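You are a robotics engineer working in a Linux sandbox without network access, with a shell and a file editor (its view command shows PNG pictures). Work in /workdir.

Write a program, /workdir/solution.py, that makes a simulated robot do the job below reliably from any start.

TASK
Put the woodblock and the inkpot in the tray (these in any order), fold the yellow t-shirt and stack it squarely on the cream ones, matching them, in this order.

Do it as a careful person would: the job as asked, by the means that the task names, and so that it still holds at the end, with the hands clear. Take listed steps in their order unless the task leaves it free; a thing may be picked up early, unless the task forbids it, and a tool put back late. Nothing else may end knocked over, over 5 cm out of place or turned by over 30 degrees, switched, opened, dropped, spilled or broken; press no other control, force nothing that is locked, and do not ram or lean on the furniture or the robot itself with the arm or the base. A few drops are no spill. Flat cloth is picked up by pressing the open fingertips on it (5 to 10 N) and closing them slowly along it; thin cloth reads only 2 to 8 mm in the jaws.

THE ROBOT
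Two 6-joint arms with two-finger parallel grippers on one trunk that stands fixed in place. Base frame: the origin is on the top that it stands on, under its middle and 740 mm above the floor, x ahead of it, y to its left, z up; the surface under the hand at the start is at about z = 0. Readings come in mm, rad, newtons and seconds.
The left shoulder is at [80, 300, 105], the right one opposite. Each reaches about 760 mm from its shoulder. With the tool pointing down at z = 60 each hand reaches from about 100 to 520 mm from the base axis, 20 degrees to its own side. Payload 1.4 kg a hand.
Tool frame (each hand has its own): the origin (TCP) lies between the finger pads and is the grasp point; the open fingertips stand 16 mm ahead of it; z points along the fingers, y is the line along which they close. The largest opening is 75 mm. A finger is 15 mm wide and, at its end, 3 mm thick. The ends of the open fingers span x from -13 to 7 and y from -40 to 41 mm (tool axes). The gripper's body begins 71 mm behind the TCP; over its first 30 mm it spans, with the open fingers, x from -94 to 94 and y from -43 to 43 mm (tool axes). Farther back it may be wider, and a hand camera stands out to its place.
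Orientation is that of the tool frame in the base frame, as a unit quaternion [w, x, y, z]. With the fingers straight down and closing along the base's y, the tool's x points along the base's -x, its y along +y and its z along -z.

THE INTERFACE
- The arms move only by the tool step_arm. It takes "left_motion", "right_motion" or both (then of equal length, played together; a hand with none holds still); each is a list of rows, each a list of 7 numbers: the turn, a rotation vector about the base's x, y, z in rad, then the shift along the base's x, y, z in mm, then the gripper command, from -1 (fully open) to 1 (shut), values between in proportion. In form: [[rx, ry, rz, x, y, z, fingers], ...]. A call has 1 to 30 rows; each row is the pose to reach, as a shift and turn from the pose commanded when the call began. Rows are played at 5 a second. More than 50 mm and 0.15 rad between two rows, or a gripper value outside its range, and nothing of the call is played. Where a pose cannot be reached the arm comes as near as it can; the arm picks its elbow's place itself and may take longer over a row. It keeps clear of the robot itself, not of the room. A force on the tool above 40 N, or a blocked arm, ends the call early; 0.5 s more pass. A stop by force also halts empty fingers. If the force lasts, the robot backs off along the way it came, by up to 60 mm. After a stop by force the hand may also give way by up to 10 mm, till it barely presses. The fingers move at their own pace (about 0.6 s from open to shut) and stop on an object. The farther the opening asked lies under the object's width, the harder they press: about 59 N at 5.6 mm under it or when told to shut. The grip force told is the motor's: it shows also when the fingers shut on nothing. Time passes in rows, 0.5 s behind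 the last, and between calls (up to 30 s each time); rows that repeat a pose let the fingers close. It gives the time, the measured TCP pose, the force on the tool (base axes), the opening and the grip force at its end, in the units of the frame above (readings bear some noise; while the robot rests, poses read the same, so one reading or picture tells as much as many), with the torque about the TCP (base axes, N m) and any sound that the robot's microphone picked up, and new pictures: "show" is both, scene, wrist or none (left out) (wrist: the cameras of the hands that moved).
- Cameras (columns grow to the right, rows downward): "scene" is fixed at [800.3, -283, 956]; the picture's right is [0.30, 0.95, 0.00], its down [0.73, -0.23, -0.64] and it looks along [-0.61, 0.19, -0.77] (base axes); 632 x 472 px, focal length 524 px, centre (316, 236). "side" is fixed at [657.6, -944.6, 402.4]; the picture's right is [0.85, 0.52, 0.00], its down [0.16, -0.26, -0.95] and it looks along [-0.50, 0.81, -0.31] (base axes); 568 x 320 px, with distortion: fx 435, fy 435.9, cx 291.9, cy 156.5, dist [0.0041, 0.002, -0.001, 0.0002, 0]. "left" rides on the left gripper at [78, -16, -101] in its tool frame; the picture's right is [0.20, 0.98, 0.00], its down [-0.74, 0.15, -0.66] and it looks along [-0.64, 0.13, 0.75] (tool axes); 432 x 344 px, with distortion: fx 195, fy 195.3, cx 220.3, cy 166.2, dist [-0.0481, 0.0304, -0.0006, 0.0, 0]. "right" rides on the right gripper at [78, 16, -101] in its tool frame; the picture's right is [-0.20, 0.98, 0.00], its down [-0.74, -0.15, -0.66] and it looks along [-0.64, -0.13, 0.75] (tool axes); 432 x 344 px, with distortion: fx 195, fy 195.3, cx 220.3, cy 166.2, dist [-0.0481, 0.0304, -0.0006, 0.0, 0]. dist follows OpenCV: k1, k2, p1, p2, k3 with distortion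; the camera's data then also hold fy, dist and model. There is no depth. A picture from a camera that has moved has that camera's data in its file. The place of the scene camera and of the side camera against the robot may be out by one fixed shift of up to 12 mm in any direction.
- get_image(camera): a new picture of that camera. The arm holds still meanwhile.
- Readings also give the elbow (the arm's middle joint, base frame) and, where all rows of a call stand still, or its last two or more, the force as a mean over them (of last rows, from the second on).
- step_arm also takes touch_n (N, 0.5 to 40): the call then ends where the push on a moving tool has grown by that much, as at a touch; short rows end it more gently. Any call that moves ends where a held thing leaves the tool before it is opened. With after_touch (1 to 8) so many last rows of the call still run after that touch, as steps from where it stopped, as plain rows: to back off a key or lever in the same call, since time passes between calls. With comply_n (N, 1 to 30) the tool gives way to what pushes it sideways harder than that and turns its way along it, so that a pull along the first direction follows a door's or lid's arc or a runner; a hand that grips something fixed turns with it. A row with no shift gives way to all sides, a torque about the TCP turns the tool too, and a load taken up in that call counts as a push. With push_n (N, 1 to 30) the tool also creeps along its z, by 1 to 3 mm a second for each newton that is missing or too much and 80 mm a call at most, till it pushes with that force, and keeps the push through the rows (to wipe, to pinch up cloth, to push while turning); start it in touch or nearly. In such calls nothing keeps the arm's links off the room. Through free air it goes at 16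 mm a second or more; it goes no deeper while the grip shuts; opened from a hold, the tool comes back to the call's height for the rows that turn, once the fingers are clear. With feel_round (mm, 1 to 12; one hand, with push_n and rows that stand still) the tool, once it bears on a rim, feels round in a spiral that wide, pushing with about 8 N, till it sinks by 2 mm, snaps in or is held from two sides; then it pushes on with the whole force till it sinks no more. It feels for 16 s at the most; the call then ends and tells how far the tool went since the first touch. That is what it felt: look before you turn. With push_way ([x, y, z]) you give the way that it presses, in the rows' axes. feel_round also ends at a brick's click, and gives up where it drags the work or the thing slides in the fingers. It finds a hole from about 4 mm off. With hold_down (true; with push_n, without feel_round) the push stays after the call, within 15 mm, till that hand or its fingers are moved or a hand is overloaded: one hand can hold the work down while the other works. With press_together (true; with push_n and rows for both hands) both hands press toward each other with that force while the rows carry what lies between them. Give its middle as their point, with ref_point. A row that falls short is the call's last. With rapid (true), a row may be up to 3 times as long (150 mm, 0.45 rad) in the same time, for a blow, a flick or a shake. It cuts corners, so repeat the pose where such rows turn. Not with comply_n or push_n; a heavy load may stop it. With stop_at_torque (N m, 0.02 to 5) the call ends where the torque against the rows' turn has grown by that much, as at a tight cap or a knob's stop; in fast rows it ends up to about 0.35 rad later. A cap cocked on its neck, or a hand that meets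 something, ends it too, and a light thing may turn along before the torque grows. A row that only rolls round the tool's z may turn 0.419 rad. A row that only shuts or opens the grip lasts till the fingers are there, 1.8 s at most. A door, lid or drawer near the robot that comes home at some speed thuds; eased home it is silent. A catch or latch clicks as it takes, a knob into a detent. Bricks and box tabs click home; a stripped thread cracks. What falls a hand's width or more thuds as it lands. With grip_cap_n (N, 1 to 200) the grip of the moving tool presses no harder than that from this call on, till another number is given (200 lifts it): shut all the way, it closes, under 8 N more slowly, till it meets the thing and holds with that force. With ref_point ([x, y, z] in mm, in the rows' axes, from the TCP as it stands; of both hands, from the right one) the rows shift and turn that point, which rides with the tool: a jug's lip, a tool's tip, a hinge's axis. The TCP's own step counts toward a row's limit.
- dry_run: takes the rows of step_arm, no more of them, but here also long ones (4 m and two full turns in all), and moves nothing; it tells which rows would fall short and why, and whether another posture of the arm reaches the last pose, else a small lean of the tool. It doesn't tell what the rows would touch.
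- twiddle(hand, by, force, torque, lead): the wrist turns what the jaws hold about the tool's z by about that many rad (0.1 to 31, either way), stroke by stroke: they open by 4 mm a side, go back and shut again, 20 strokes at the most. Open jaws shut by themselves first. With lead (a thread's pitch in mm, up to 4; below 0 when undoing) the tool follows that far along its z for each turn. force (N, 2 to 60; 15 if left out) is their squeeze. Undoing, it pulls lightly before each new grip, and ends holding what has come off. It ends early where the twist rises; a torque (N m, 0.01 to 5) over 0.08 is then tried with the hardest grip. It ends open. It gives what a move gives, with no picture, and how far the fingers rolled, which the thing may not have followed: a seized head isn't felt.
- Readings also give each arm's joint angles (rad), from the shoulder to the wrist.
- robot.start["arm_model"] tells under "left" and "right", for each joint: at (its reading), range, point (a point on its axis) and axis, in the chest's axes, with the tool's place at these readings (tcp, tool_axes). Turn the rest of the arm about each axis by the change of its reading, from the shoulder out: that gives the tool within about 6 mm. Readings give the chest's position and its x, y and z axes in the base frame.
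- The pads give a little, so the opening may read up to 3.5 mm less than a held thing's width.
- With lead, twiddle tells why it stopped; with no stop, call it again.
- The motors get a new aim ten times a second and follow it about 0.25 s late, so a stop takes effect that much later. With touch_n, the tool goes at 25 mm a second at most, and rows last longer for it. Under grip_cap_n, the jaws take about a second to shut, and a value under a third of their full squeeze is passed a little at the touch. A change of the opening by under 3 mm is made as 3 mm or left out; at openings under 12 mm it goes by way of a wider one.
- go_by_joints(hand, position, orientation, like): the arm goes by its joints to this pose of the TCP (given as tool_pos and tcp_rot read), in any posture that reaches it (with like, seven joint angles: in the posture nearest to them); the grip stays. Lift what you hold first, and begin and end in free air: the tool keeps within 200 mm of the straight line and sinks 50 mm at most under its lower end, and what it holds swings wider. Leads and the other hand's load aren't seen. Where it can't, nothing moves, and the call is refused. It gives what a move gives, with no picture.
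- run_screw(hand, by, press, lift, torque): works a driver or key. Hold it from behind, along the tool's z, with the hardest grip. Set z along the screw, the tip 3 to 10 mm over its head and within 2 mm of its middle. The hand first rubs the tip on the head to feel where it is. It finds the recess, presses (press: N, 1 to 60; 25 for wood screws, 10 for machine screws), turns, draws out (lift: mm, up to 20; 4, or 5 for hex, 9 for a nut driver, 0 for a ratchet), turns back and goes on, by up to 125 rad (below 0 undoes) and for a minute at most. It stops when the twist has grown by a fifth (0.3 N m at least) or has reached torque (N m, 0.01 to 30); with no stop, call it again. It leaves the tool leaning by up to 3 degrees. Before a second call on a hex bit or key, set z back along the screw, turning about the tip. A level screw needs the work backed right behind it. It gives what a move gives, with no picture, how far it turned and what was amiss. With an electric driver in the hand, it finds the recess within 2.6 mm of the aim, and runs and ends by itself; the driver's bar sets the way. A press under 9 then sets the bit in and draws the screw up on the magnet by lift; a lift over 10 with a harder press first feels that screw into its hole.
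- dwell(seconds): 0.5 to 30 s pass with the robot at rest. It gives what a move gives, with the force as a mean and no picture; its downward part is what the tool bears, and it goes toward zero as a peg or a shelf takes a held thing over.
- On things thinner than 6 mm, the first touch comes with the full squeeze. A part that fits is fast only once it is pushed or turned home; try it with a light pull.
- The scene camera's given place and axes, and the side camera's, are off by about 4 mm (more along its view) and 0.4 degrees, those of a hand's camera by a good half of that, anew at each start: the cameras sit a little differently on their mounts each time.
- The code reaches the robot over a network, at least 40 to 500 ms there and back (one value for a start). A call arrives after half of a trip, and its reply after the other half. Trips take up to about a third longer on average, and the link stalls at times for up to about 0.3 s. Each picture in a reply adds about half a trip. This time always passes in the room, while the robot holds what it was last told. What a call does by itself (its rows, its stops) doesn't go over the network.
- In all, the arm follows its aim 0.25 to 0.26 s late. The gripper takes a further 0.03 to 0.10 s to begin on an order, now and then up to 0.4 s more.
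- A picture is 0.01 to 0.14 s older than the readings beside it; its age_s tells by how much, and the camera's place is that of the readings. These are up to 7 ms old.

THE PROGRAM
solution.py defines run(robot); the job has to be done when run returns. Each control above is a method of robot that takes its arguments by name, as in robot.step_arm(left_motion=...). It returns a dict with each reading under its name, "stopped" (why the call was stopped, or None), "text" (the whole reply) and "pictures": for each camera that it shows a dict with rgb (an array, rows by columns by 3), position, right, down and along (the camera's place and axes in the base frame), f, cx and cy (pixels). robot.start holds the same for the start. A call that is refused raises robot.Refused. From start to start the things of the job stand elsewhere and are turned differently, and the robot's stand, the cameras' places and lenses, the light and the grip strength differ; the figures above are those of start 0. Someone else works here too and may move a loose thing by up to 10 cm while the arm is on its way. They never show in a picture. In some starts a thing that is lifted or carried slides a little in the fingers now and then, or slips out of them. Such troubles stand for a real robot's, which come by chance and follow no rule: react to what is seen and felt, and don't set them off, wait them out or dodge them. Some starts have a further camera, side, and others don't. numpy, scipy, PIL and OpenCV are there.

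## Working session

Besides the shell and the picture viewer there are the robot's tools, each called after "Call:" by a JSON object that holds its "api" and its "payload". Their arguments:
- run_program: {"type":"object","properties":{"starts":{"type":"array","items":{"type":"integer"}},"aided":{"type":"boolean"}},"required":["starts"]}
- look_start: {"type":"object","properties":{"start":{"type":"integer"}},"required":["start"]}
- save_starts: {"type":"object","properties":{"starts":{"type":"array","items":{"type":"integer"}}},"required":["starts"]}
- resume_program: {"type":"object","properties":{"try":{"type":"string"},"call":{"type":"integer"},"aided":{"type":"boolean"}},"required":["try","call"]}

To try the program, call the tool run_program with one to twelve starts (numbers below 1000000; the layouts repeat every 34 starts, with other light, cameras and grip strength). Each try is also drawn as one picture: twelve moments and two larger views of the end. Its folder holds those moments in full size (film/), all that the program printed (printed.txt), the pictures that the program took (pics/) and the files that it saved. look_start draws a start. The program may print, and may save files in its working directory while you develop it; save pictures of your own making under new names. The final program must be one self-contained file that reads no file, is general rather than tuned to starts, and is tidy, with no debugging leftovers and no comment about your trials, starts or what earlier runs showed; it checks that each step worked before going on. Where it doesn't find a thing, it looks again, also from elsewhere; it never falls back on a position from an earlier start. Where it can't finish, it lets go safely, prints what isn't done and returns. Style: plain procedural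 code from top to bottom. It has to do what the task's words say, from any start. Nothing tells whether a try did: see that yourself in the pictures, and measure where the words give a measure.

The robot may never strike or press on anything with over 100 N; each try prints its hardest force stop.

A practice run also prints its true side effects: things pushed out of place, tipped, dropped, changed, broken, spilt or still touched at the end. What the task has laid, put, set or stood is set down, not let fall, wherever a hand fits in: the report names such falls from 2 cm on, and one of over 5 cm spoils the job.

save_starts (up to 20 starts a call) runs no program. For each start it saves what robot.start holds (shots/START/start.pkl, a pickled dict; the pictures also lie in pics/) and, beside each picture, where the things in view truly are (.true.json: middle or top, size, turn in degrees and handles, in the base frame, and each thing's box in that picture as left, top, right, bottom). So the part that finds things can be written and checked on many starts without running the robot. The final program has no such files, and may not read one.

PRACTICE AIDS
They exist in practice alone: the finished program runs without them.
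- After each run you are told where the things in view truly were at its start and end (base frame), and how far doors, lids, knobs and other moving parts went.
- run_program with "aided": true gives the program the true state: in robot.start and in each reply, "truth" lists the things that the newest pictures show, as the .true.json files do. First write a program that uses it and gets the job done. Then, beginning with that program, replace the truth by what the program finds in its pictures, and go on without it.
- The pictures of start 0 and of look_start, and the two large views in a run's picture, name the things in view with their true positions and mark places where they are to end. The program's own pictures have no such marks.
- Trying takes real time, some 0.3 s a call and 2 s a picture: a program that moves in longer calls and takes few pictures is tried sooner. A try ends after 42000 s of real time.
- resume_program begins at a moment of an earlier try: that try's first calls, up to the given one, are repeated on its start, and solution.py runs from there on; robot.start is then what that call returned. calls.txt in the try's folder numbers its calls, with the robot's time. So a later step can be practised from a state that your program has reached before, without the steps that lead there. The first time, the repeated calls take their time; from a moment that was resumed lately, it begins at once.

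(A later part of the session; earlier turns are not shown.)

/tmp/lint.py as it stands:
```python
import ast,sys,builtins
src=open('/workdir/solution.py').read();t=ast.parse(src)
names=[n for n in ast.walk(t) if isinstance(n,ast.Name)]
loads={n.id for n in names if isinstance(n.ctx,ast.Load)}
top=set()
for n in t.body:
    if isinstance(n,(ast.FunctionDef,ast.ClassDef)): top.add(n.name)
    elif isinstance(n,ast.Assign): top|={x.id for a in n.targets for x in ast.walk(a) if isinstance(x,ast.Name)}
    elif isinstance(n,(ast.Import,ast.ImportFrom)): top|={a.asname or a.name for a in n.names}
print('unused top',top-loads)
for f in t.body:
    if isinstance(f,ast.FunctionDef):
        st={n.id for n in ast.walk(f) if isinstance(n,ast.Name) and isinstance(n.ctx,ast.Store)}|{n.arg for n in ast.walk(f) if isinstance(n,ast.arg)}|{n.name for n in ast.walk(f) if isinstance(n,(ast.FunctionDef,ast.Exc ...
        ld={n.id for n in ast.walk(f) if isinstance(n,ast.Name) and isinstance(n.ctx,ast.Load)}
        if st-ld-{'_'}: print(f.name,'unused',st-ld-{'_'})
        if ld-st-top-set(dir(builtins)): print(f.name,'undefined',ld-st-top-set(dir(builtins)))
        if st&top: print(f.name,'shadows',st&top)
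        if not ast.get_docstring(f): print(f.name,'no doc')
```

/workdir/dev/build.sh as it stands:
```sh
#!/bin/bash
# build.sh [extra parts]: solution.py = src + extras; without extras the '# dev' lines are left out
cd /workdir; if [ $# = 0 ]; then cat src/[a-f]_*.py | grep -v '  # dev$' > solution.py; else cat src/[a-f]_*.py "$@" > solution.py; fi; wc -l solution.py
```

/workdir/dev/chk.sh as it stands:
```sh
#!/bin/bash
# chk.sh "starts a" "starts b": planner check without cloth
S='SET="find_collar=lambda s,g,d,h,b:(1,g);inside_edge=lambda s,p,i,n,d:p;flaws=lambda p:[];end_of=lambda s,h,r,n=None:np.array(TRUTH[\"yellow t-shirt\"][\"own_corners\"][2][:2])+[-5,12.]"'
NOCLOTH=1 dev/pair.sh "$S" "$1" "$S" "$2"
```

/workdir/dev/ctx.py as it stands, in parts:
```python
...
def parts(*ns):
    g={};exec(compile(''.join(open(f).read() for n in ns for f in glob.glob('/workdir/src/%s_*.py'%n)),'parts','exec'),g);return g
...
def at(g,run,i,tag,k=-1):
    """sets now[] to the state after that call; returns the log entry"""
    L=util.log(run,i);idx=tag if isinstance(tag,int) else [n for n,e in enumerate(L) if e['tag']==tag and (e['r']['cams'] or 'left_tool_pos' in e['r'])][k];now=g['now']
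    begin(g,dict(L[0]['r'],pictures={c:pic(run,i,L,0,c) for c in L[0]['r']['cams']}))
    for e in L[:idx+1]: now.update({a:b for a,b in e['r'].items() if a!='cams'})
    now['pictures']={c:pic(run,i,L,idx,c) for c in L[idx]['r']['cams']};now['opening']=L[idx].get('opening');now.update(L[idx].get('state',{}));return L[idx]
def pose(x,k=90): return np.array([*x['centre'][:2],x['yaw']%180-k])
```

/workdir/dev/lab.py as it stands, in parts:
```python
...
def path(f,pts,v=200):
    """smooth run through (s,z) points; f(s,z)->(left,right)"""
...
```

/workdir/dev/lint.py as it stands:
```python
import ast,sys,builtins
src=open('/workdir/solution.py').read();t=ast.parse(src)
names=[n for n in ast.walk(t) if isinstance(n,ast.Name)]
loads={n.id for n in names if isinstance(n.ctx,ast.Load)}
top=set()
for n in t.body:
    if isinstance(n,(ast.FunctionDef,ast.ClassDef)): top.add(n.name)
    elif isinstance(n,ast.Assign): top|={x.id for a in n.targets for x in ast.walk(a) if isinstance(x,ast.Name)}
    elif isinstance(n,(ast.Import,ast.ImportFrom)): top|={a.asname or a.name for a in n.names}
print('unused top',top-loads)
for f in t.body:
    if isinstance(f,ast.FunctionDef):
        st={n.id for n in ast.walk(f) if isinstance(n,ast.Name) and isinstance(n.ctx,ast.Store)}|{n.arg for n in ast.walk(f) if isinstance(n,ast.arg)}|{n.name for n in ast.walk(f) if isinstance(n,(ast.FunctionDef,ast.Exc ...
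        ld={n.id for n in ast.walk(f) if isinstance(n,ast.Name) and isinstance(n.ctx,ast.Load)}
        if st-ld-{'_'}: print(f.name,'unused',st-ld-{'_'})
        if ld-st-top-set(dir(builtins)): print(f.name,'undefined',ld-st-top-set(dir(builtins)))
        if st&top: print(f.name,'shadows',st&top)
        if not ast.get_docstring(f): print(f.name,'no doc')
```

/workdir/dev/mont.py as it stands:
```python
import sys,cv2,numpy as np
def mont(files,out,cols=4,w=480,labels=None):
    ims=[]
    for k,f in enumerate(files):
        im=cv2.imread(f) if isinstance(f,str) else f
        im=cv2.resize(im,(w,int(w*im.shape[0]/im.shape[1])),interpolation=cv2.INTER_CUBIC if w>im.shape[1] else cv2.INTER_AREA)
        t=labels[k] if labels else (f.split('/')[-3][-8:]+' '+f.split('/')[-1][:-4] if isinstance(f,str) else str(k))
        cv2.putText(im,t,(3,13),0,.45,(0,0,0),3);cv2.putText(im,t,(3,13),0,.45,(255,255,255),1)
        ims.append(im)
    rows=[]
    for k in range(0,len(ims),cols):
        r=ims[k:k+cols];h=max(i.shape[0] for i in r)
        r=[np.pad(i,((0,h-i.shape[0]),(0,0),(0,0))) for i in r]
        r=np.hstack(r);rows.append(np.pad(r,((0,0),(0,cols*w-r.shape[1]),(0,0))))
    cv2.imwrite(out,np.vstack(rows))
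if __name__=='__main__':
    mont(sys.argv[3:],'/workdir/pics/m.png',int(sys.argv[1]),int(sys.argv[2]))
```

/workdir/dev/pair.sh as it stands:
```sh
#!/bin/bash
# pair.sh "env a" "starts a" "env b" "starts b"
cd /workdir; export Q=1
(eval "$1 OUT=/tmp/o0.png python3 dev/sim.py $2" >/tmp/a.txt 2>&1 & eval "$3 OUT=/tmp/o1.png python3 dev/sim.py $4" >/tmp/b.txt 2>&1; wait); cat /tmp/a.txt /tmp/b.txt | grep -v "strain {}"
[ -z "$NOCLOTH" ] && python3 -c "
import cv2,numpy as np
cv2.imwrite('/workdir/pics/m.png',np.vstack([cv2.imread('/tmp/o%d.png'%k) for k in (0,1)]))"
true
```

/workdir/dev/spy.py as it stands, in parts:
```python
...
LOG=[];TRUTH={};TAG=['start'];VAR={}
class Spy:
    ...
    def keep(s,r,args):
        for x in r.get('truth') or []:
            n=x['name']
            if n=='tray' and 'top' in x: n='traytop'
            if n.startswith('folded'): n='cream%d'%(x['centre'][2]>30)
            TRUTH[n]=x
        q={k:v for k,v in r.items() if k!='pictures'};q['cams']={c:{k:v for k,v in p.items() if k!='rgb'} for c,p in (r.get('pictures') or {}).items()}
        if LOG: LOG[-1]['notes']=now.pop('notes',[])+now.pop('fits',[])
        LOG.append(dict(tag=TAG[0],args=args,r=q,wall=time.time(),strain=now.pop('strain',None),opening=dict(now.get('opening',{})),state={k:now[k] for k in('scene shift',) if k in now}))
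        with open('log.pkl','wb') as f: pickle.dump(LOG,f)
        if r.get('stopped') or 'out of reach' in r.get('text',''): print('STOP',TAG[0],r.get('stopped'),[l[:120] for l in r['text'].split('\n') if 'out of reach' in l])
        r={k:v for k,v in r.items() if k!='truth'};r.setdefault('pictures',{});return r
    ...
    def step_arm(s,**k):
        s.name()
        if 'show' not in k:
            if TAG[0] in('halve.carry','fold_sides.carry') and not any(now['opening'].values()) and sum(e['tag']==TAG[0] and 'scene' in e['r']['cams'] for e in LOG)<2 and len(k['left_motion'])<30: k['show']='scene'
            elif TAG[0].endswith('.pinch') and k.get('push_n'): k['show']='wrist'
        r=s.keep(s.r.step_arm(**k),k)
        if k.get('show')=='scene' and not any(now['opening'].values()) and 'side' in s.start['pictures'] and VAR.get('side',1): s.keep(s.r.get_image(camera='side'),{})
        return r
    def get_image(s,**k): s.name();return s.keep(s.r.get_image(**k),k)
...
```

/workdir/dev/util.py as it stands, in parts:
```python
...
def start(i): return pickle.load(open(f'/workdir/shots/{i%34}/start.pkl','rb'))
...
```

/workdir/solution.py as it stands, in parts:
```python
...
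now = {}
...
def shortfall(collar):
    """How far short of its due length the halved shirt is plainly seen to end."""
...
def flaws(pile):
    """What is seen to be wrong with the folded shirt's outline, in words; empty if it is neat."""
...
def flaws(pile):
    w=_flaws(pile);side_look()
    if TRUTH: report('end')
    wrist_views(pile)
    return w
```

View /tmp/o1.png

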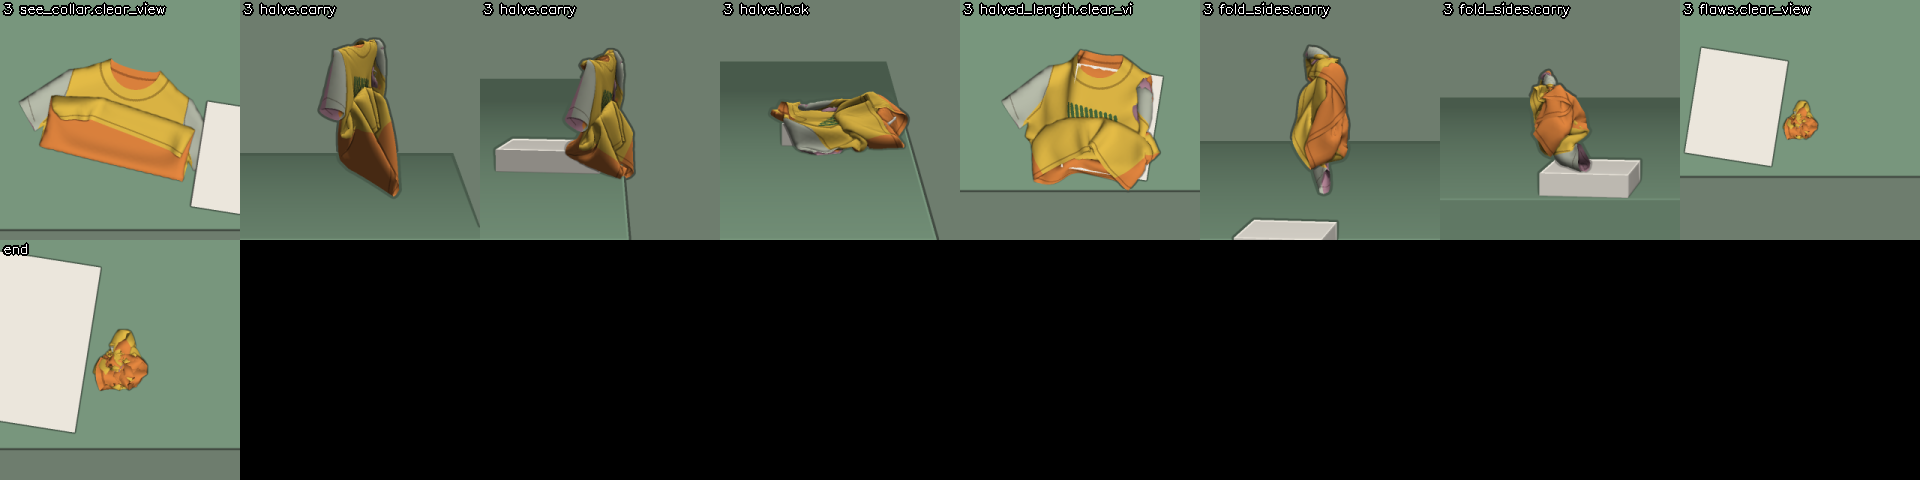

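```bash
cd /workdir/dev; cat > t73.py <<'E'
"""flaws() and shortfall() on logged pictures"""
import sys;sys.path.insert(0,'/workdir/dev')
from ctx import *
np.set_printoptions(precision=0,suppress=True,linewidth=220,legacy='1.25')
g=parts('a','b','c','d','e');g['clear_view']=lambda *a:g['look']('scene');now=g['now']
for d in sorted(x for r in sys.argv[1:] for x in glob.glob('/workdir/runs/0%s_start*'%r)):
    run=int(d.split('/')[-1][:3]);i=int(d.split('start')[-1]);L=util.log(run,i);N=lambda k:[x for e in L for x in e.get('notes',[]) if x[0]==k]
    at(g,run,i,'halved_length.clear_view',0);s=g['shortfall'](N('lengths')[0][2]);sh=now['notes'][-1][1]
    at(g,run,i,'flaws.clear_view',0);P=pose([x for e in L for x in e['r'].get('truth') or [] if x['name'].startswith('folded') and x['centre'][2]>30][-1])
    w=g['flaws'](P);print(run,i,np.array(N('lengths')[0][1]),sh,w,*[np.round(x) for x in now.get('notes',[[]])[-1][1:]])
E
python3 t73.py 22 23; cd ..; dev/build.sh; python3 dev/lint.py; awk 'length>120' solution.py; grep -n "def pinch" -A36 solution.py
```

```text
22 306 [236. 236. 236.] [0 0 0] [] [-117.  -77.] [116.  97.] 93.0
22 310 [232. 226. 222.] [0 0 6] [] [-118. -102.] [122.  91.] 91.0
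22 318 [228. 230. 230.] [0 0 0] [] [-103.  -96.] [118.  82.] 91.0
22 321 [228. 232. 234.] [0 0 0] ['its edges are not those of the pile'] [-115. -130.] [108.  49.] 98.0
22 324 [230. 230. 230.] [0 0 0] [] [-115.  -97.] [122. 114.] 90.0
22 331 [220. 220. 220.] [8 6 7] [] [-116.  -82.] [91. 98.] 96.0
22 333 [230. 230. 230.] [0 0 0] ['its size is not that of the pile', 'its edges are not those of the pile'] [ -94. -106.] [184.  79.] 84.0
22 334 [212. 212. 212.] [16 15 15] [] [-122. -104.] [ 93. 103.] 94.0
22 336 [234. 234. 232.] [0 0 0] [] [-106.  -96.] [122.  89.] 93.0
22 337 [252. 256. 254.] [0 0 0] ['its edges are not those of the pile', 'it is not square'] [ -65. -139.] [176.  59.] 83.0
22 338 [234. 230. 224.] [0 0 4] [] [ -92. -102.] [122.  95.] 92.0
22 361 [238. 240. 242.] [0 0 0] [] [-106. -114.] [100.  81.] 90.0
23 344 [242. 248. 248.] [0 0 0] [] [-104.  -96.] [117.  90.] 92.0
23 347 [228. 230. 230.] [0 0 0] [] [-106.  -84.] [103. 104.] 94.0
23 349 [222. 220. 218.] [ 6  6 10] [] [-112. -103.] [100. 105.] 91.0
23 350 [216. 218. 216.] [11 10 12] ['its edges are not those of the pile'] [-174. -427.] [  44. -239.] 90.0
23 351 [252. 244. 246.] [0 0 0] ['its edges are not those of the pile'] [-130. -201.] [102. -12.] 89.0
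23 353 [230. 230. 228.] [0 0 0] [] [-130.  -94.] [102. 100.] 93.0
23 359 [232. 230. 230.] [0 0 0] ['its size is not that of the pile', 'its edges are not those of the pile', 'it is not square'] [-153. -299.] [ 80. -69.] 77.0
23 362 [218. 220. 224.] [9 8 4] [] [-129.  -90.] [90. 95.] 87.0
23 364 [248. 240. 250.] [0 0 0] ['its size is not that of the pile', 'its edges are not those of the pile', 'it is not square'] [-112. -175.] [129.  86.] 84.0
23 367 [252. 250. 248.] [0 0 0] [] [-110.  -88.] [126.  90.] 90.0
23 369 [232. 228. 224.] [0 0 3] ['its edges are not those of the pile'] [-132. -457.] [  86. -261.] 94.0
23 371 [230. 232. 232.] [0 0 0] [] [-112.  -92.] [104.  99.] 91.0
1266 solution.py
unused top {'run'}
698:def pinch(points, z, leans, opening, widths, force, nudges, sways):
699-    """Presses the open fingertips on the cloth and shuts them; a hand in sways is swayed so as to be truly level.
700-
701-    A hand that holds less or more than widths tries again, shifted by the first or the second of its nudges.
702-    """
703-    for tries_left in (2, 1, 0):
704-        aims = {}
705-        for hand, point in points.items():
706-            # A leaning hand slides forward as it presses.
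707-            aim = point - leans[hand] / 4 * unit(here(hand)[3])
708-            aims[hand] = [(*aim, max(tip_of(hand)[2], z + 25), here(hand)[3], opening), (*aim, z + 7)]
709-        move(giving_way(aims), 100, {hand: leans[hand] for hand in points})
710-        for hand in filter(sways.get, sways):
711-            turn = Rotation.from_rotvec(np.radians(sways[hand]) * np.append(unit(here(hand)[3]), 0)).as_matrix()
712-            play({hand: [(tip_of(hand), turn @ tool_axes(hand), opening)]})
713-        if_level = {hand: attitude_of(hand)[2] + GIVE[hand] for hand in sways}
714-        play({hand: [(tip_of(hand), tool_axes(hand), share * opening) for share in (1, 1, 1, 0.6, 0.25, 0)]
715-              for hand in points}, push_n=force, push_way=[0, 0, -1])
716-        if now["stopped"]:
717-            play({hand: [(tip_of(hand), tool_axes(hand), 0)] for hand in points})
718-        held = {hand: thickness(hand) for hand in points}
719-        points = {hand: point + nudges[hand][int(held[hand] > widths[1])] for hand, point in points.items()
720-                  if held[hand] < 1.1 or tries_left and not widths[0] <= held[hand] <= widths[1]}
721-        if not points:
722-            return
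723-        # A hand that bears on one finger gives way toward level, which tells how to set it next time.
724-        sways = {hand: sways[hand] + 1.5 * np.clip(attitude_of(hand)[2] - if_level[hand], -2, 2) for hand in sways}
725-        let_go(points, opening)
726-        force = 10
727-    raise Trouble("the fingers do not get hold of the shirt")
728-
729-
730-def carry(ways, speed, **options):
731-    """Moves hands that hold the shirt, and makes sure that they still do."""
732-    move(ways, speed, **options)
733-    if not all(holds(hand) or now["opening"][hand] > 0 for hand in ways):
734-        raise Trouble("the shirt has slipped out of the fingers")
```

```bash
cd /workdir; cp -r src dev/src025; cp solution.py dev/clean025.py; python3 - <<'E'
s=open('dev/spy.py').read()
a=s.index("        if 'show' not in k:");b=s.index("        r=s.keep(s.r.step_arm")
s=s[:a]+s[b:]
s=s.replace("        if k.get('show')=='scene' and not any(now['opening'].values()) and 'side' in s.start['pictures'] and VAR.get('side',1): s.keep(s.r.get_image(camera='side'),{})\n","")
s=s.replace("        with open('log.pkl','wb') as f: pickle.dump(LOG,f)\n        if r.get","        if r.get")
open('dev/light.py','w').write(s)
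E
cat dev/light.py | sed -n 14,45p; dev/build.sh dev/light.py; S='SET="find_collar=lambda s,g,d,h,b:(1,g);inside_edge=lambda s,p,i,n,d:p;flaws=lambda p:[];end_of=lambda s,h,r,n=None:np.array(TRUTH[\"yellow t-shirt\"][\"own_corners\"][2][:2])+[-5,12.]"'; N="held" dev/chk.sh 12 19 | cut -c1-200
```

```text
        q={k:v for k,v in r.items() if k!='pictures'};q['cams']={c:{k:v for k,v in p.items() if k!='rgb'} for c,p in (r.get('pictures') or {}).items()}
        if LOG: LOG[-1]['notes']=now.pop('notes',[])+now.pop('fits',[])
        LOG.append(dict(tag=TAG[0],args=args,r=q,wall=time.time(),strain=now.pop('strain',None),opening=dict(now.get('opening',{})),state={k:now[k] for k in('scene shift',) if k in now}))
        if r.get('stopped') or 'out of reach' in r.get('text',''): print('STOP',TAG[0],r.get('stopped'),[l[:120] for l in r['text'].split('\n') if 'out of reach' in l])
        r={k:v for k,v in r.items() if k!='truth'};r.setdefault('pictures',{});return r
    def name(s):
        f=sys._getframe(2);ns=[]
        while f and f.f_code.co_name!='run': ns.append(f.f_code.co_name);f=f.f_back
        ns=[n for n in ns[::-1] if n not in('move','play','fold_shirt','stack_shirt','main','side_look')];TAG[0]='.'.join(ns[:1]+ns[1:][-1:])
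    def step_arm(s,**k):
        s.name()
        r=s.keep(s.r.step_arm(**k),k)
        return r
    def get_image(s,**k): s.name();return s.keep(s.r.get_image(**k),k)
def note(*a): now.setdefault('notes',[]).append(a)
def say(*a): note(*a);print(*[np.round(x,1) if isinstance(x,(float,np.ndarray,np.floating)) else x for x in a])
def side_look():
    if 'side' in now['robot'].start['pictures']: now['robot'].get_image(camera='side')
main=run
def run(robot):
    spy=Spy(robot)
    try:
        if 'before' in globals(): before(spy)
        main(spy)
        if 'after' in globals(): after()
    except Exception as e:
        import traceback;print('TROUBLE',repr(e)[:200],[t.lineno for t in traceback.extract_tb(e.__traceback__)])
    LOG[-1]['notes']=now.pop('notes',[])+now.pop('fits',[])
    with open('log.pkl','wb') as f: pickle.dump(LOG,f)
1322 solution.py
start 12 time 119.6 calls 53 cpu 8.3 {} 
('held', {'right': 2.6}) ('held', {'left': 2.6, 'right': 2.6}) ('held', {'left': 4.2}) ('held', {'right': 4.2})
start 19 time 170.6 calls 76 cpu 10.3 {} 
('held', {'right': 2.6}) ('held', {'left': 2.6, 'right': 2.6}) ('held', {'left': 4.2}) ('held', {'right': 4.2})
```

Call:
{"api": "run_program", "payload": {"starts": [374,379,384,386,387,388,389,390,391,392,393,394], "aided": false}}

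```text
start 374: the program ran to its end; ended at 202 s after 83 calls; force stops 0; side effects: none; picture: runs/025_start374/film.png
truly, at the start (base frame, mm): woodblock middle [477.0, 329.0, 10.0], turned -90.0 degrees; tray top [166.0, 48.0, 10.0], turned 88.0 degrees; inkpot middle [363.0, 303.0, 20.0], turned -81.0 degrees; yellow t-shirt middle [266.0, -548.0, 32.0], its own corners (two of the hem, then the upper outer ends) [[344.0, -561.0, 1.0], [272.0, -554.0, 1.0], [239.0, -441.0, 1.0], [303.0, -635.0, 1.0]], the middle of its top edge [189.0, -509.0, 5.0], 20% lying open; folded cream t-shirt middle [359.0, 42.0, 37.0], turned 88.0 degrees; folded cream t-shirt middle [352.0, 43.0, 16.0], turned 87.0 degrees; stock board middle [296.0, 43.0, 3.0], turned 88.0 degrees; tray middle [166.0, 48.0, 17.0], turned 88.0 degrees; purple block middle [350.0, 655.0, 12.0], turned -178.0 degrees
truly, at the end (base frame, mm): woodblock middle [169.0, 82.0, 20.0], turned -179.0 degrees; inkpot middle [169.0, -2.0, 30.0], turned -84.0 degrees; yellow t-shirt middle [382.0, 40.0, 61.0], its own corners (two of the hem, then the upper outer ends) [[329.0, 60.0, 55.0], [360.0, 96.0, 55.0], [341.0, 55.0, 65.0], [362.0, 58.0, 48.0]], the middle of its top edge [256.0, 38.0, 49.0], 29% lying open; folded cream t-shirt middle [360.0, 42.0, 37.0], turned 87.0 degrees; tray middle [166.0, 48.0, 17.0], turned 87.0 degrees; stock board middle [296.0, 42.0, 3.0], turned 87.0 degrees; folded cream t-shirt middle [352.0, 43.0, 16.0], turned 86.0 degrees
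Stopped: the shirt is not neat: its edges are not those of the pile. Not done: fold and stack the shirt.

start 379: the program ran to its end; ended at 168 s after 65 calls; force stops 0; side effects: none; picture: runs/025_start379/film.png
truly, at the start (base frame, mm): woodblock middle [424.0, 295.0, 10.0], turned -64.0 degrees; tray top [221.0, 92.0, 10.0], turned 91.0 degrees; inkpot middle [319.0, 304.0, 20.0], turned -113.0 degrees; yellow t-shirt middle [316.0, -449.0, 32.0], its own corners (two of the hem, then the upper outer ends) [[393.0, -428.0, 1.0], [323.0, -451.0, 1.0], [247.0, -362.0, 1.0], [385.0, -513.0, 1.0]], the middle of its top edge [230.0, -444.0, 5.0], 21% lying open; folded cream t-shirt middle [415.0, 97.0, 37.0], turned 91.0 degrees; folded cream t-shirt middle [406.0, 95.0, 16.0], turned 90.0 degrees; stock board middle [351.0, 94.0, 3.0], turned 91.0 degrees; tray middle [221.0, 92.0, 17.0], turned 91.0 degrees; purple block middle [350.0, 655.0, 12.0], turned -178.0 degrees
truly, at the end (base frame, mm): woodblock middle [216.0, 138.0, 20.0], turned -4.0 degrees; tray top [216.0, 99.0, 10.0], turned 84.0 degrees; inkpot middle [213.0, 60.0, 30.0], turned -115.0 degrees; yellow t-shirt middle [423.0, 74.0, 60.0], its own corners (two of the hem, then the upper outer ends) [[322.0, 82.0, 49.0], [367.0, 49.0, 58.0], [388.0, 45.0, 60.0], [409.0, 115.0, 49.0]], the middle of its top edge [305.0, 93.0, 52.0], 28% lying open; tray middle [216.0, 99.0, 17.0], turned 84.0 degrees; stock board middle [346.0, 87.0, 3.0], turned 84.0 degrees; folded cream t-shirt middle [409.0, 83.0, 37.0], turned 84.0 degrees; folded cream t-shirt middle [402.0, 87.0, 16.0], turned 83.0 degrees; purple block middle [350.0, 655.0, 12.0], turned -178.0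 degrees; address label middle [215.0, 715.0, 75.0], turned 90.0 degrees
Stopped: the shirt is not neat: its size is not that of the pile. Not done: fold and stack the shirt.

start 384: the program ran to its end; ended at 263 s after 97 calls; force stops 0; side effects: none; picture: runs/025_start384/film.png
truly, at the start (base frame, mm): woodblock middle [496.0, 589.0, 10.0], turned -72.0 degrees; tray top [230.0, 336.0, 10.0], turned 98.0 degrees; inkpot middle [377.0, 566.0, 20.0], turned -113.0 degrees; yellow t-shirt middle [346.0, -192.0, 32.0], its own corners (two of the hem, then the upper outer ends) [[423.0, -173.0, 1.0], [353.0, -194.0, 1.0], [279.0, -103.0, 1.0], [413.0, -258.0, 1.0]], the middle of its top edge [259.0, -185.0, 5.0], 20% lying open; tray middle [230.0, 336.0, 17.0], turned 98.0 degrees; label feeder middle [239.0, 965.0, 38.0], turned 90.0 degrees; address label middle [265.0, 965.0, 75.0], turned 90.0 degrees; stock board middle [358.0, 354.0, 3.0], turned 98.0 degrees; purple block middle [400.0, 905.0, 12.0], turned -178.0 degrees; folded cream t-shirt middle [421.0, 364.0, 37.0], turned 98.0 degrees; folded cream t-shirt middle [412.0, 356.0, 16.0], turned 97.0 degrees
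truly, at the end (base frame, mm): woodblock middle [223.0, 403.0, 20.0], turned -100.0 degrees; tray top [230.0, 360.0, 10.0], turned 89.0 degrees; inkpot middle [226.0, 324.0, 30.0], turned -150.0 degrees; yellow t-shirt middle [446.0, 368.0, 60.0], its own corners (two of the hem, then the upper outer ends) [[380.0, 373.0, 53.0], [400.0, 370.0, 68.0], [413.0, 332.0, 58.0], [425.0, 413.0, 49.0]], the middle of its top edge [315.0, 369.0, 49.0], 29% lying open; tray middle [230.0, 360.0, 17.0], turned 89.0 degrees; stock board middle [362.0, 372.0, 3.0], turned 89.0 degrees; folded cream t-shirt middle [425.0, 372.0, 37.0], turned 89.0 degrees; folded cream t-shirt middle [418.0, 371.0, 16.0], turned 88.0 degrees

start 386: the program ran to its end; ended at 171 s after 58 calls; force stops 0; side effects: none; picture: runs/025_start386/film.png
truly, at the start (base frame, mm): woodblock middle [459.0, 205.0, 10.0], turned -82.0 degrees; tray top [172.0, 21.0, 10.0], turned 91.0 degrees; inkpot middle [360.0, 197.0, 20.0], turned -74.0 degrees; yellow t-shirt middle [213.0, -536.0, 32.0], its own corners (two of the hem, then the upper outer ends) [[292.0, -542.0, 1.0], [219.0, -540.0, 1.0], [177.0, -431.0, 1.0], [257.0, -619.0, 1.0]], the middle of its top edge [133.0, -502.0, 5.0], 21% lying open; folded cream t-shirt middle [366.0, 27.0, 37.0], turned 92.0 degrees; purple block middle [350.0, 555.0, 12.0], turned -178.0 degrees; folded cream t-shirt middle [357.0, 25.0, 16.0], turned 91.0 degrees; stock board middle [302.0, 24.0, 3.0], turned 91.0 degrees; address label middle [215.0, 615.0, 75.0], turned 90.0 degrees; tray middle [172.0, 21.0, 17.0], turned 91.0 degrees; label feeder middle [189.0, 615.0, 38.0], turned 90.0 degrees
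truly, at the end (base frame, mm): woodblock middle [174.0, 51.0, 20.0], turned 4.0 degrees; tray top [173.0, 21.0, 10.0], turned 91.0 degrees; inkpot middle [178.0, -24.0, 30.0], turned -59.0 degrees; yellow t-shirt middle [381.0, 32.0, 60.0], its own corners (two of the hem, then the upper outer ends) [[315.0, 61.0, 49.0], [300.0, 74.0, 52.0], [349.0, 18.0, 63.0], [375.0, 56.0, 49.0]], the middle of its top edge [267.0, 15.0, 49.0], 27% lying open; folded cream t-shirt middle [366.0, 27.0, 37.0], turned 91.0 degrees; stock board middle [303.0, 23.0, 3.0], turned 91.0 degrees; tray middle [173.0, 21.0, 17.0], turned 91.0 degrees; folded cream t-shirt middle [357.0, 25.0, 16.0], turned 90.0 degrees; door lever middle [-272.0, -961.0, 281.0], turned to -0.0 degrees (shut 0.0, open 40.0); purple block middle [350.0, 555.0, 12.0], turned -178.0 degrees; address label middle [215.0, 615.0, 75.0], turned 90.0 degrees; label feeder middle [189.0, 615.0, 38.0], turned 90.0 degrees
truly, parts that move: door lever turns from 0 (shut) to 40 (open) degrees: -0 at the start, -0 to -0 on the way, -0 at the end

start 387: the program ran to its end; ended at 150 s after 62 calls; force stops 0; side effects: none; picture: runs/025_start387/film.png
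truly, at the start (base frame, mm): woodblock middle [413.0, 340.0, 10.0], turned -105.0 degrees; tray top [188.0, 64.0, 10.0], turned 89.0 degrees; inkpot middle [325.0, 303.0, 20.0], turned -126.0 degrees; yellow t-shirt middle [320.0, -493.0, 32.0], its own corners (two of the hem, then the upper outer ends) [[398.0, -508.0, 1.0], [325.0, -499.0, 1.0], [296.0, -385.0, 1.0], [354.0, -581.0, 1.0]], the middle of its top edge [244.0, -451.0, 5.0], 20% lying open; folded cream t-shirt middle [382.0, 62.0, 37.0], turned 89.0 degrees; folded cream t-shirt middle [374.0, 62.0, 16.0], turned 88.0 degrees; stock board middle [318.0, 61.0, 3.0], turned 89.0 degrees; tray middle [188.0, 64.0, 17.0], turned 89.0 degrees; purple block middle [350.0, 655.0, 12.0], turned -178.0 degrees
truly, at the end (base frame, mm): woodblock middle [182.0, 100.0, 20.0], turned 178.0 degrees; tray top [188.0, 64.0, 10.0], turned 89.0 degrees; inkpot middle [184.0, 23.0, 30.0], turned -127.0 degrees; yellow t-shirt middle [403.0, 64.0, 60.0], its own corners (two of the hem, then the upper outer ends) [[358.0, 74.0, 55.0], [339.0, 137.0, 58.0], [373.0, 62.0, 56.0], [401.0, 102.0, 49.0]], the middle of its top edge [277.0, 66.0, 49.0], 30% lying open; folded cream t-shirt middle [382.0, 62.0, 37.0], turned 89.0 degrees; tray middle [188.0, 64.0, 17.0], turned 89.0 degrees; stock board middle [318.0, 61.0, 3.0], turned 89.0 degrees; purple block middle [350.0, 655.0, 12.0], turned -178.0 degrees; folded cream t-shirt middle [374.0, 62.0, 16.0], turned 88.0 degrees; label feeder middle [189.0, 715.0, 38.0], turned 90.0 degrees
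STOP take_side.pinch stopped in row 5 (left hand): the held thing left the tool; the commanded pose is now the measured one []
STOP take_side.hover None ['right hand out of reach, approached as far as the arm can: row 8 (row 8: the arm would meet the other arm; short by 42.0']
Stopped: the shirt is not neat: its size is not that of the pile, its edges are not those of the pile, it is not square. Not done: fold and stack the shirt.

start 388: the program ran to its end; ended at 160 s after 58 calls; force stops 0; side effects: none; picture: runs/025_start388/film.png
truly, at the start (base frame, mm): woodblock middle [413.0, 316.0, 10.0], turned -69.0 degrees; tray top [179.0, 75.0, 10.0], turned 77.0 degrees; inkpot middle [343.0, 276.0, 20.0], turned -111.0 degrees; yellow t-shirt middle [213.0, -529.0, 32.0], its own corners (two of the hem, then the upper outer ends) [[292.0, -524.0, 1.0], [220.0, -533.0, 1.0], [162.0, -431.0, 1.0], [269.0, -606.0, 1.0]], the middle of its top edge [129.0, -508.0, 5.0], 21% lying open; folded cream t-shirt middle [368.0, 34.0, 37.0], turned 78.0 degrees; folded cream t-shirt middle [362.0, 38.0, 16.0], turned 76.0 degrees; stock board middle [306.0, 46.0, 3.0], turned 77.0 degrees; tray middle [179.0, 75.0, 17.0], turned 77.0 degrees; purple block middle [350.0, 655.0, 12.0], turned -178.0 degrees
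truly, at the end (base frame, mm): woodblock middle [185.0, 112.0, 20.0], turned -11.0 degrees; tray top [180.0, 74.0, 10.0], turned 77.0 degrees; inkpot middle [169.0, 33.0, 30.0], turned -117.0 degrees; yellow t-shirt middle [378.0, 27.0, 61.0], its own corners (two of the hem, then the upper outer ends) [[312.0, 47.0, 64.0], [335.0, 44.0, 69.0], [351.0, -10.0, 59.0], [342.0, 76.0, 49.0]], the middle of its top edge [255.0, 64.0, 47.0], 29% lying open; tray middle [180.0, 74.0, 17.0], turned 77.0 degrees; stock board middle [306.0, 45.0, 3.0], turned 77.0 degrees; folded cream t-shirt middle [369.0, 33.0, 37.0], turned 77.0 degrees; folded cream t-shirt middle [362.0, 37.0, 16.0], turned 76.0 degrees

start 389: the program ran to its end; ended at 136 s after 52 calls; force stops 0; side effects: none; picture: runs/025_start389/film.png
truly, at the start (base frame, mm): woodblock middle [483.0, 276.0, 10.0], turned -99.0 degrees; tray top [200.0, 47.0, 10.0], turned 103.0 degrees; inkpot middle [351.0, 307.0, 20.0], turned -83.0 degrees; yellow t-shirt middle [324.0, -491.0, 32.0], its own corners (two of the hem, then the upper outer ends) [[402.0, -480.0, 1.0], [331.0, -494.0, 1.0], [267.0, -396.0, 1.0], [384.0, -563.0, 1.0]], the middle of its top edge [239.0, -475.0, 5.0], 21% lying open; folded cream t-shirt middle [388.0, 93.0, 37.0], turned 104.0 degrees; folded cream t-shirt middle [380.0, 85.0, 16.0], turned 102.0 degrees; stock board middle [326.0, 77.0, 3.0], turned 103.0 degrees; tray middle [200.0, 47.0, 17.0], turned 103.0 degrees; purple block middle [350.0, 655.0, 12.0], turned -178.0 degrees
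truly, at the end (base frame, mm): woodblock middle [193.0, 86.0, 20.0], turned -166.0 degrees; tray top [200.0, 47.0, 10.0], turned 103.0 degrees; inkpot middle [210.0, 10.0, 30.0], turned -69.0 degrees; yellow t-shirt middle [402.0, 100.0, 59.0], its own corners (two of the hem, then the upper outer ends) [[316.0, 80.0, 49.0], [325.0, 75.0, 52.0], [417.0, 105.0, 58.0], [397.0, 127.0, 49.0]], the middle of its top edge [300.0, 83.0, 54.0], 30% lying open; tray middle [200.0, 47.0, 17.0], turned 103.0 degrees; folded cream t-shirt middle [388.0, 93.0, 37.0], turned 103.0 degrees; stock board middle [327.0, 76.0, 3.0], turned 103.0 degrees; folded cream t-shirt middle [380.0, 84.0, 16.0], turned 102.0 degrees

start 390: the program ran to its end; ended at 138 s after 55 calls; force stops 0; side effects: none; picture: runs/025_start390/film.png
truly, at the start (base frame, mm): woodblock middle [475.0, 235.0, 10.0], turned -87.0 degrees; tray top [177.0, -2.0, 10.0], turned 84.0 degrees; inkpot middle [342.0, 230.0, 20.0], turned -72.0 degrees; yellow t-shirt middle [239.0, -659.0, 32.0], its own corners (two of the hem, then the upper outer ends) [[318.0, -655.0, 1.0], [246.0, -663.0, 1.0], [190.0, -560.0, 1.0], [293.0, -737.0, 1.0]], the middle of its top edge [155.0, -636.0, 5.0], 21% lying open; purple block middle [350.0, 555.0, 12.0], turned -178.0 degrees; folded cream t-shirt middle [370.0, -19.0, 37.0], turned 85.0 degrees; folded cream t-shirt middle [363.0, -16.0, 16.0], turned 84.0 degrees; stock board middle [307.0, -15.0, 3.0], turned 84.0 degrees; address label middle [215.0, 615.0, 75.0], turned 90.0 degrees; tray middle [177.0, -2.0, 17.0], turned 84.0 degrees; label feeder middle [189.0, 615.0, 38.0], turned 90.0 degrees
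truly, at the end (base frame, mm): woodblock middle [178.0, 41.0, 20.0], turned -5.0 degrees; tray top [178.0, -3.0, 10.0], turned 84.0 degrees; inkpot middle [177.0, -36.0, 30.0], turned -58.0 degrees; yellow t-shirt middle [377.0, -18.0, 60.0], its own corners (two of the hem, then the upper outer ends) [[292.0, -23.0, 49.0], [307.0, 11.0, 52.0], [417.0, 47.0, 57.0], [375.0, -7.0, 49.0]], the middle of its top edge [263.0, -8.0, 49.0], 29% lying open; tray middle [178.0, -3.0, 17.0], turned 84.0 degrees; stock board middle [307.0, -15.0, 3.0], turned 84.0 degrees; folded cream t-shirt middle [371.0, -19.0, 37.0], turned 84.0 degrees; folded cream t-shirt middle [364.0, -16.0, 16.0], turned 84.0 degrees; purple block middle [350.0, 555.0, 12.0], turned -178.0 degrees; address label middle [215.0, 615.0, 75.0], turned 90.0 degrees; label feeder middle [189.0, 615.0, 38.0], turned 90.0 degrees

start 391: the program ran to its end; ended at 149 s after 52 calls; force stops 0; side effects: none; picture: runs/025_start391/film.png
truly, at the start (base frame, mm): woodblock middle [423.0, 232.0, 10.0], turned -113.0 degrees; tray top [160.0, -8.0, 10.0], turned 91.0 degrees; inkpot middle [297.0, 261.0, 20.0], turned -77.0 degrees; yellow t-shirt middle [195.0, -592.0, 32.0], its own corners (two of the hem, then the upper outer ends) [[272.0, -612.0, 1.0], [200.0, -598.0, 1.0], [179.0, -483.0, 1.0], [223.0, -682.0, 1.0]], the middle of its top edge [123.0, -544.0, 5.0], 21% lying open; folded cream t-shirt middle [353.0, -2.0, 37.0], turned 92.0 degrees; folded cream t-shirt middle [344.0, -4.0, 16.0], turned 90.0 degrees; stock board middle [290.0, -5.0, 3.0], turned 91.0 degrees; purple block middle [300.0, 605.0, 12.0], turned -178.0 degrees; tray middle [160.0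, -8.0, 17.0], turned 91.0 degrees; address label middle [165.0, 665.0, 75.0], turned 90.0 degrees
truly, at the end (base frame, mm): woodblock middle [159.0, 32.0, 20.0], turned -178.0 degrees; tray top [160.0, -8.0, 10.0], turned 91.0 degrees; inkpot middle [161.0, -45.0, 30.0], turned -64.0 degrees; yellow t-shirt middle [359.0, -6.0, 59.0], its own corners (two of the hem, then the upper outer ends) [[252.0, -61.0, 49.0], [308.0, -26.0, 63.0], [333.0, -40.0, 59.0], [338.0, 23.0, 48.0]], the middle of its top edge [244.0, -3.0, 50.0], 29% lying open; folded cream t-shirt middle [353.0, -2.0, 37.0], turned 91.0 degrees; stock board middle [290.0, -5.0, 3.0], turned 91.0 degrees; tray middle [160.0, -8.0, 17.0], turned 91.0 degrees; folded cream t-shirt middle [345.0, -4.0, 16.0], turned 90.0 degrees

start 392: the program ran to its end; ended at 170 s after 59 calls; force stops 0; side effects: none; picture: runs/025_start392/film.png
truly, at the start (base frame, mm): woodblock middle [479.0, 284.0, 10.0], turned -85.0 degrees; tray top [182.0, 49.0, 10.0], turned 98.0 degrees; inkpot middle [379.0, 313.0, 20.0], turned -102.0 degrees; yellow t-shirt middle [323.0, -510.0, 32.0], its own corners (two of the hem, then the upper outer ends) [[401.0, -499.0, 1.0], [330.0, -513.0, 1.0], [266.0, -415.0, 1.0], [383.0, -582.0, 1.0]], the middle of its top edge [238.0, -493.0, 5.0], 21% lying open; folded cream t-shirt middle [373.0, 79.0, 37.0], turned 99.0 degrees; folded cream t-shirt middle [364.0, 70.0, 16.0], turned 97.0 degrees; stock board middle [311.0, 68.0, 3.0], turned 98.0 degrees; tray middle [182.0, 49.0, 17.0], turned 98.0 degrees; purple block middle [350.0, 655.0, 12.0], turned -178.0 degrees
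truly, at the end (base frame, mm): woodblock middle [176.0, 91.0, 20.0], turned 10.0 degrees; tray top [182.0, 49.0, 10.0], turned 98.0 degrees; inkpot middle [189.0, 13.0, 30.0], turned -93.0 degrees; yellow t-shirt middle [379.0, 86.0, 60.0], its own corners (two of the hem, then the upper outer ends) [[286.0, 57.0, 49.0], [319.0, 64.0, 57.0], [353.0, 50.0, 57.0], [384.0, 118.0, 49.0]], the middle of its top edge [263.0, 65.0, 49.0], 28% lying open; folded cream t-shirt middle [374.0, 79.0, 37.0], turned 99.0 degrees; stock board middle [311.0, 68.0, 3.0], turned 98.0 degrees; tray middle [182.0, 49.0, 17.0], turned 98.0 degrees; folded cream t-shirt middle [365.0, 71.0, 16.0], turned 97.0 degrees
STOP take_side.pinch stopped in row 5 (left hand): the held thing left the tool; the commanded pose is now the measured one []

start 393: the program ran to its end; ended at 224 s after 83 calls; force stops 0; side effects: none; picture: runs/025_start393/film.png
truly, at the start (base frame, mm): woodblock middle [524.0, 440.0, 10.0], turned -121.0 degrees; tray top [218.0, 206.0, 10.0], turned 85.0 degrees; inkpot middle [429.0, 446.0, 20.0], turned -101.0 degrees; yellow t-shirt middle [312.0, -372.0, 32.0], its own corners (two of the hem, then the upper outer ends) [[391.0, -367.0, 1.0], [319.0, -376.0, 1.0], [262.0, -274.0, 1.0], [368.0, -449.0, 1.0]], the middle of its top edge [228.0, -351.0, 5.0], 21% lying open; purple block middle [400.0, 805.0, 12.0], turned -178.0 degrees; address label middle [265.0, 865.0, 75.0], turned 90.0 degrees; label feeder middle [239.0, 865.0, 38.0], turned 90.0 degrees; tray middle [218.0, 206.0, 17.0], turned 85.0 degrees; stock board middle [347.0, 194.0, 3.0], turned 85.0 degrees; folded cream t-shirt middle [410.0, 190.0,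 37.0], turned 85.0 degrees; folded cream t-shirt middle [403.0, 194.0, 16.0], turned 84.0 degrees
truly, at the end (base frame, mm): woodblock middle [210.0, 244.0, 20.0], turned -166.0 degrees; tray top [213.0, 204.0, 10.0], turned 88.0 degrees; inkpot middle [216.0, 164.0, 30.0], turned -127.0 degrees; yellow t-shirt middle [421.0, 208.0, 60.0], its own corners (two of the hem, then the upper outer ends) [[337.0, 199.0, 49.0], [343.0, 226.0, 53.0], [407.0, 172.0, 57.0], [404.0, 227.0, 49.0]], the middle of its top edge [316.0, 223.0, 51.0], 29% lying open; tray middle [213.0, 204.0, 17.0], turned 88.0 degrees; stock board middle [344.0, 205.0, 3.0], turned 88.0 degrees; folded cream t-shirt middle [407.0, 203.0, 37.0], turned 88.0 degrees; folded cream t-shirt middle [400.0, 204.0, 16.0], turned 88.0 degrees

start 394: the program ran to its end; ended at 141 s after 57 calls; force stops 0; side effects: none; picture: runs/025_start394/film.png
truly, at the start (base frame, mm): woodblock middle [398.0, 214.0, 10.0], turned -75.0 degrees; tray top [170.0, -15.0, 10.0], turned 88.0 degrees; inkpot middle [322.0, 236.0, 20.0], turned -108.0 degrees; yellow t-shirt middle [225.0, -648.0, 32.0], its own corners (two of the hem, then the upper outer ends) [[304.0, -653.0, 1.0], [231.0, -652.0, 1.0], [188.0, -544.0, 1.0], [270.0, -731.0, 1.0]], the middle of its top edge [145.0, -615.0, 5.0], 20% lying open; purple block middle [350.0, 555.0, 12.0], turned -178.0 degrees; folded cream t-shirt middle [364.0, -21.0, 37.0], turned 88.0 degrees; folded cream t-shirt middle [357.0, -20.0, 16.0], turned 87.0 degrees; stock board middle [300.0, -20.0, 3.0], turned 88.0 degrees; tray middle [170.0, -15.0, 17.0], turned 88.0 degrees; label feeder middle [189.0, 615.0, 38.0],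 turned 90.0 degrees
truly, at the end (base frame, mm): woodblock middle [166.0, 23.0, 20.0], turned 0.0 degrees; tray top [171.0, -15.0, 10.0], turned 88.0 degrees; inkpot middle [168.0, -55.0, 30.0], turned -94.0 degrees; yellow t-shirt middle [381.0, -30.0, 60.0], its own corners (two of the hem, then the upper outer ends) [[315.0, -28.0, 56.0], [320.0, -32.0, 60.0], [361.0, -55.0, 65.0], [353.0, 12.0, 49.0]], the middle of its top edge [261.0, -13.0, 51.0], 28% lying open; tray middle [171.0, -15.0, 17.0], turned 88.0 degrees; stock board middle [301.0, -20.0, 3.0], turned 88.0 degrees; folded cream t-shirt middle [365.0, -21.0, 37.0], turned 88.0 degrees; folded cream t-shirt middle [357.0, -20.0, 16.0], turned 87.0 degrees; purple block middle [350.0, 555.0, 12.0], turned -178.0 degrees; address label middle [215.0, 615.0, 75.0], turned 90.0 degrees; label feeder middle [189.0, 615.0, 38.0], turned 90.0 degrees
```

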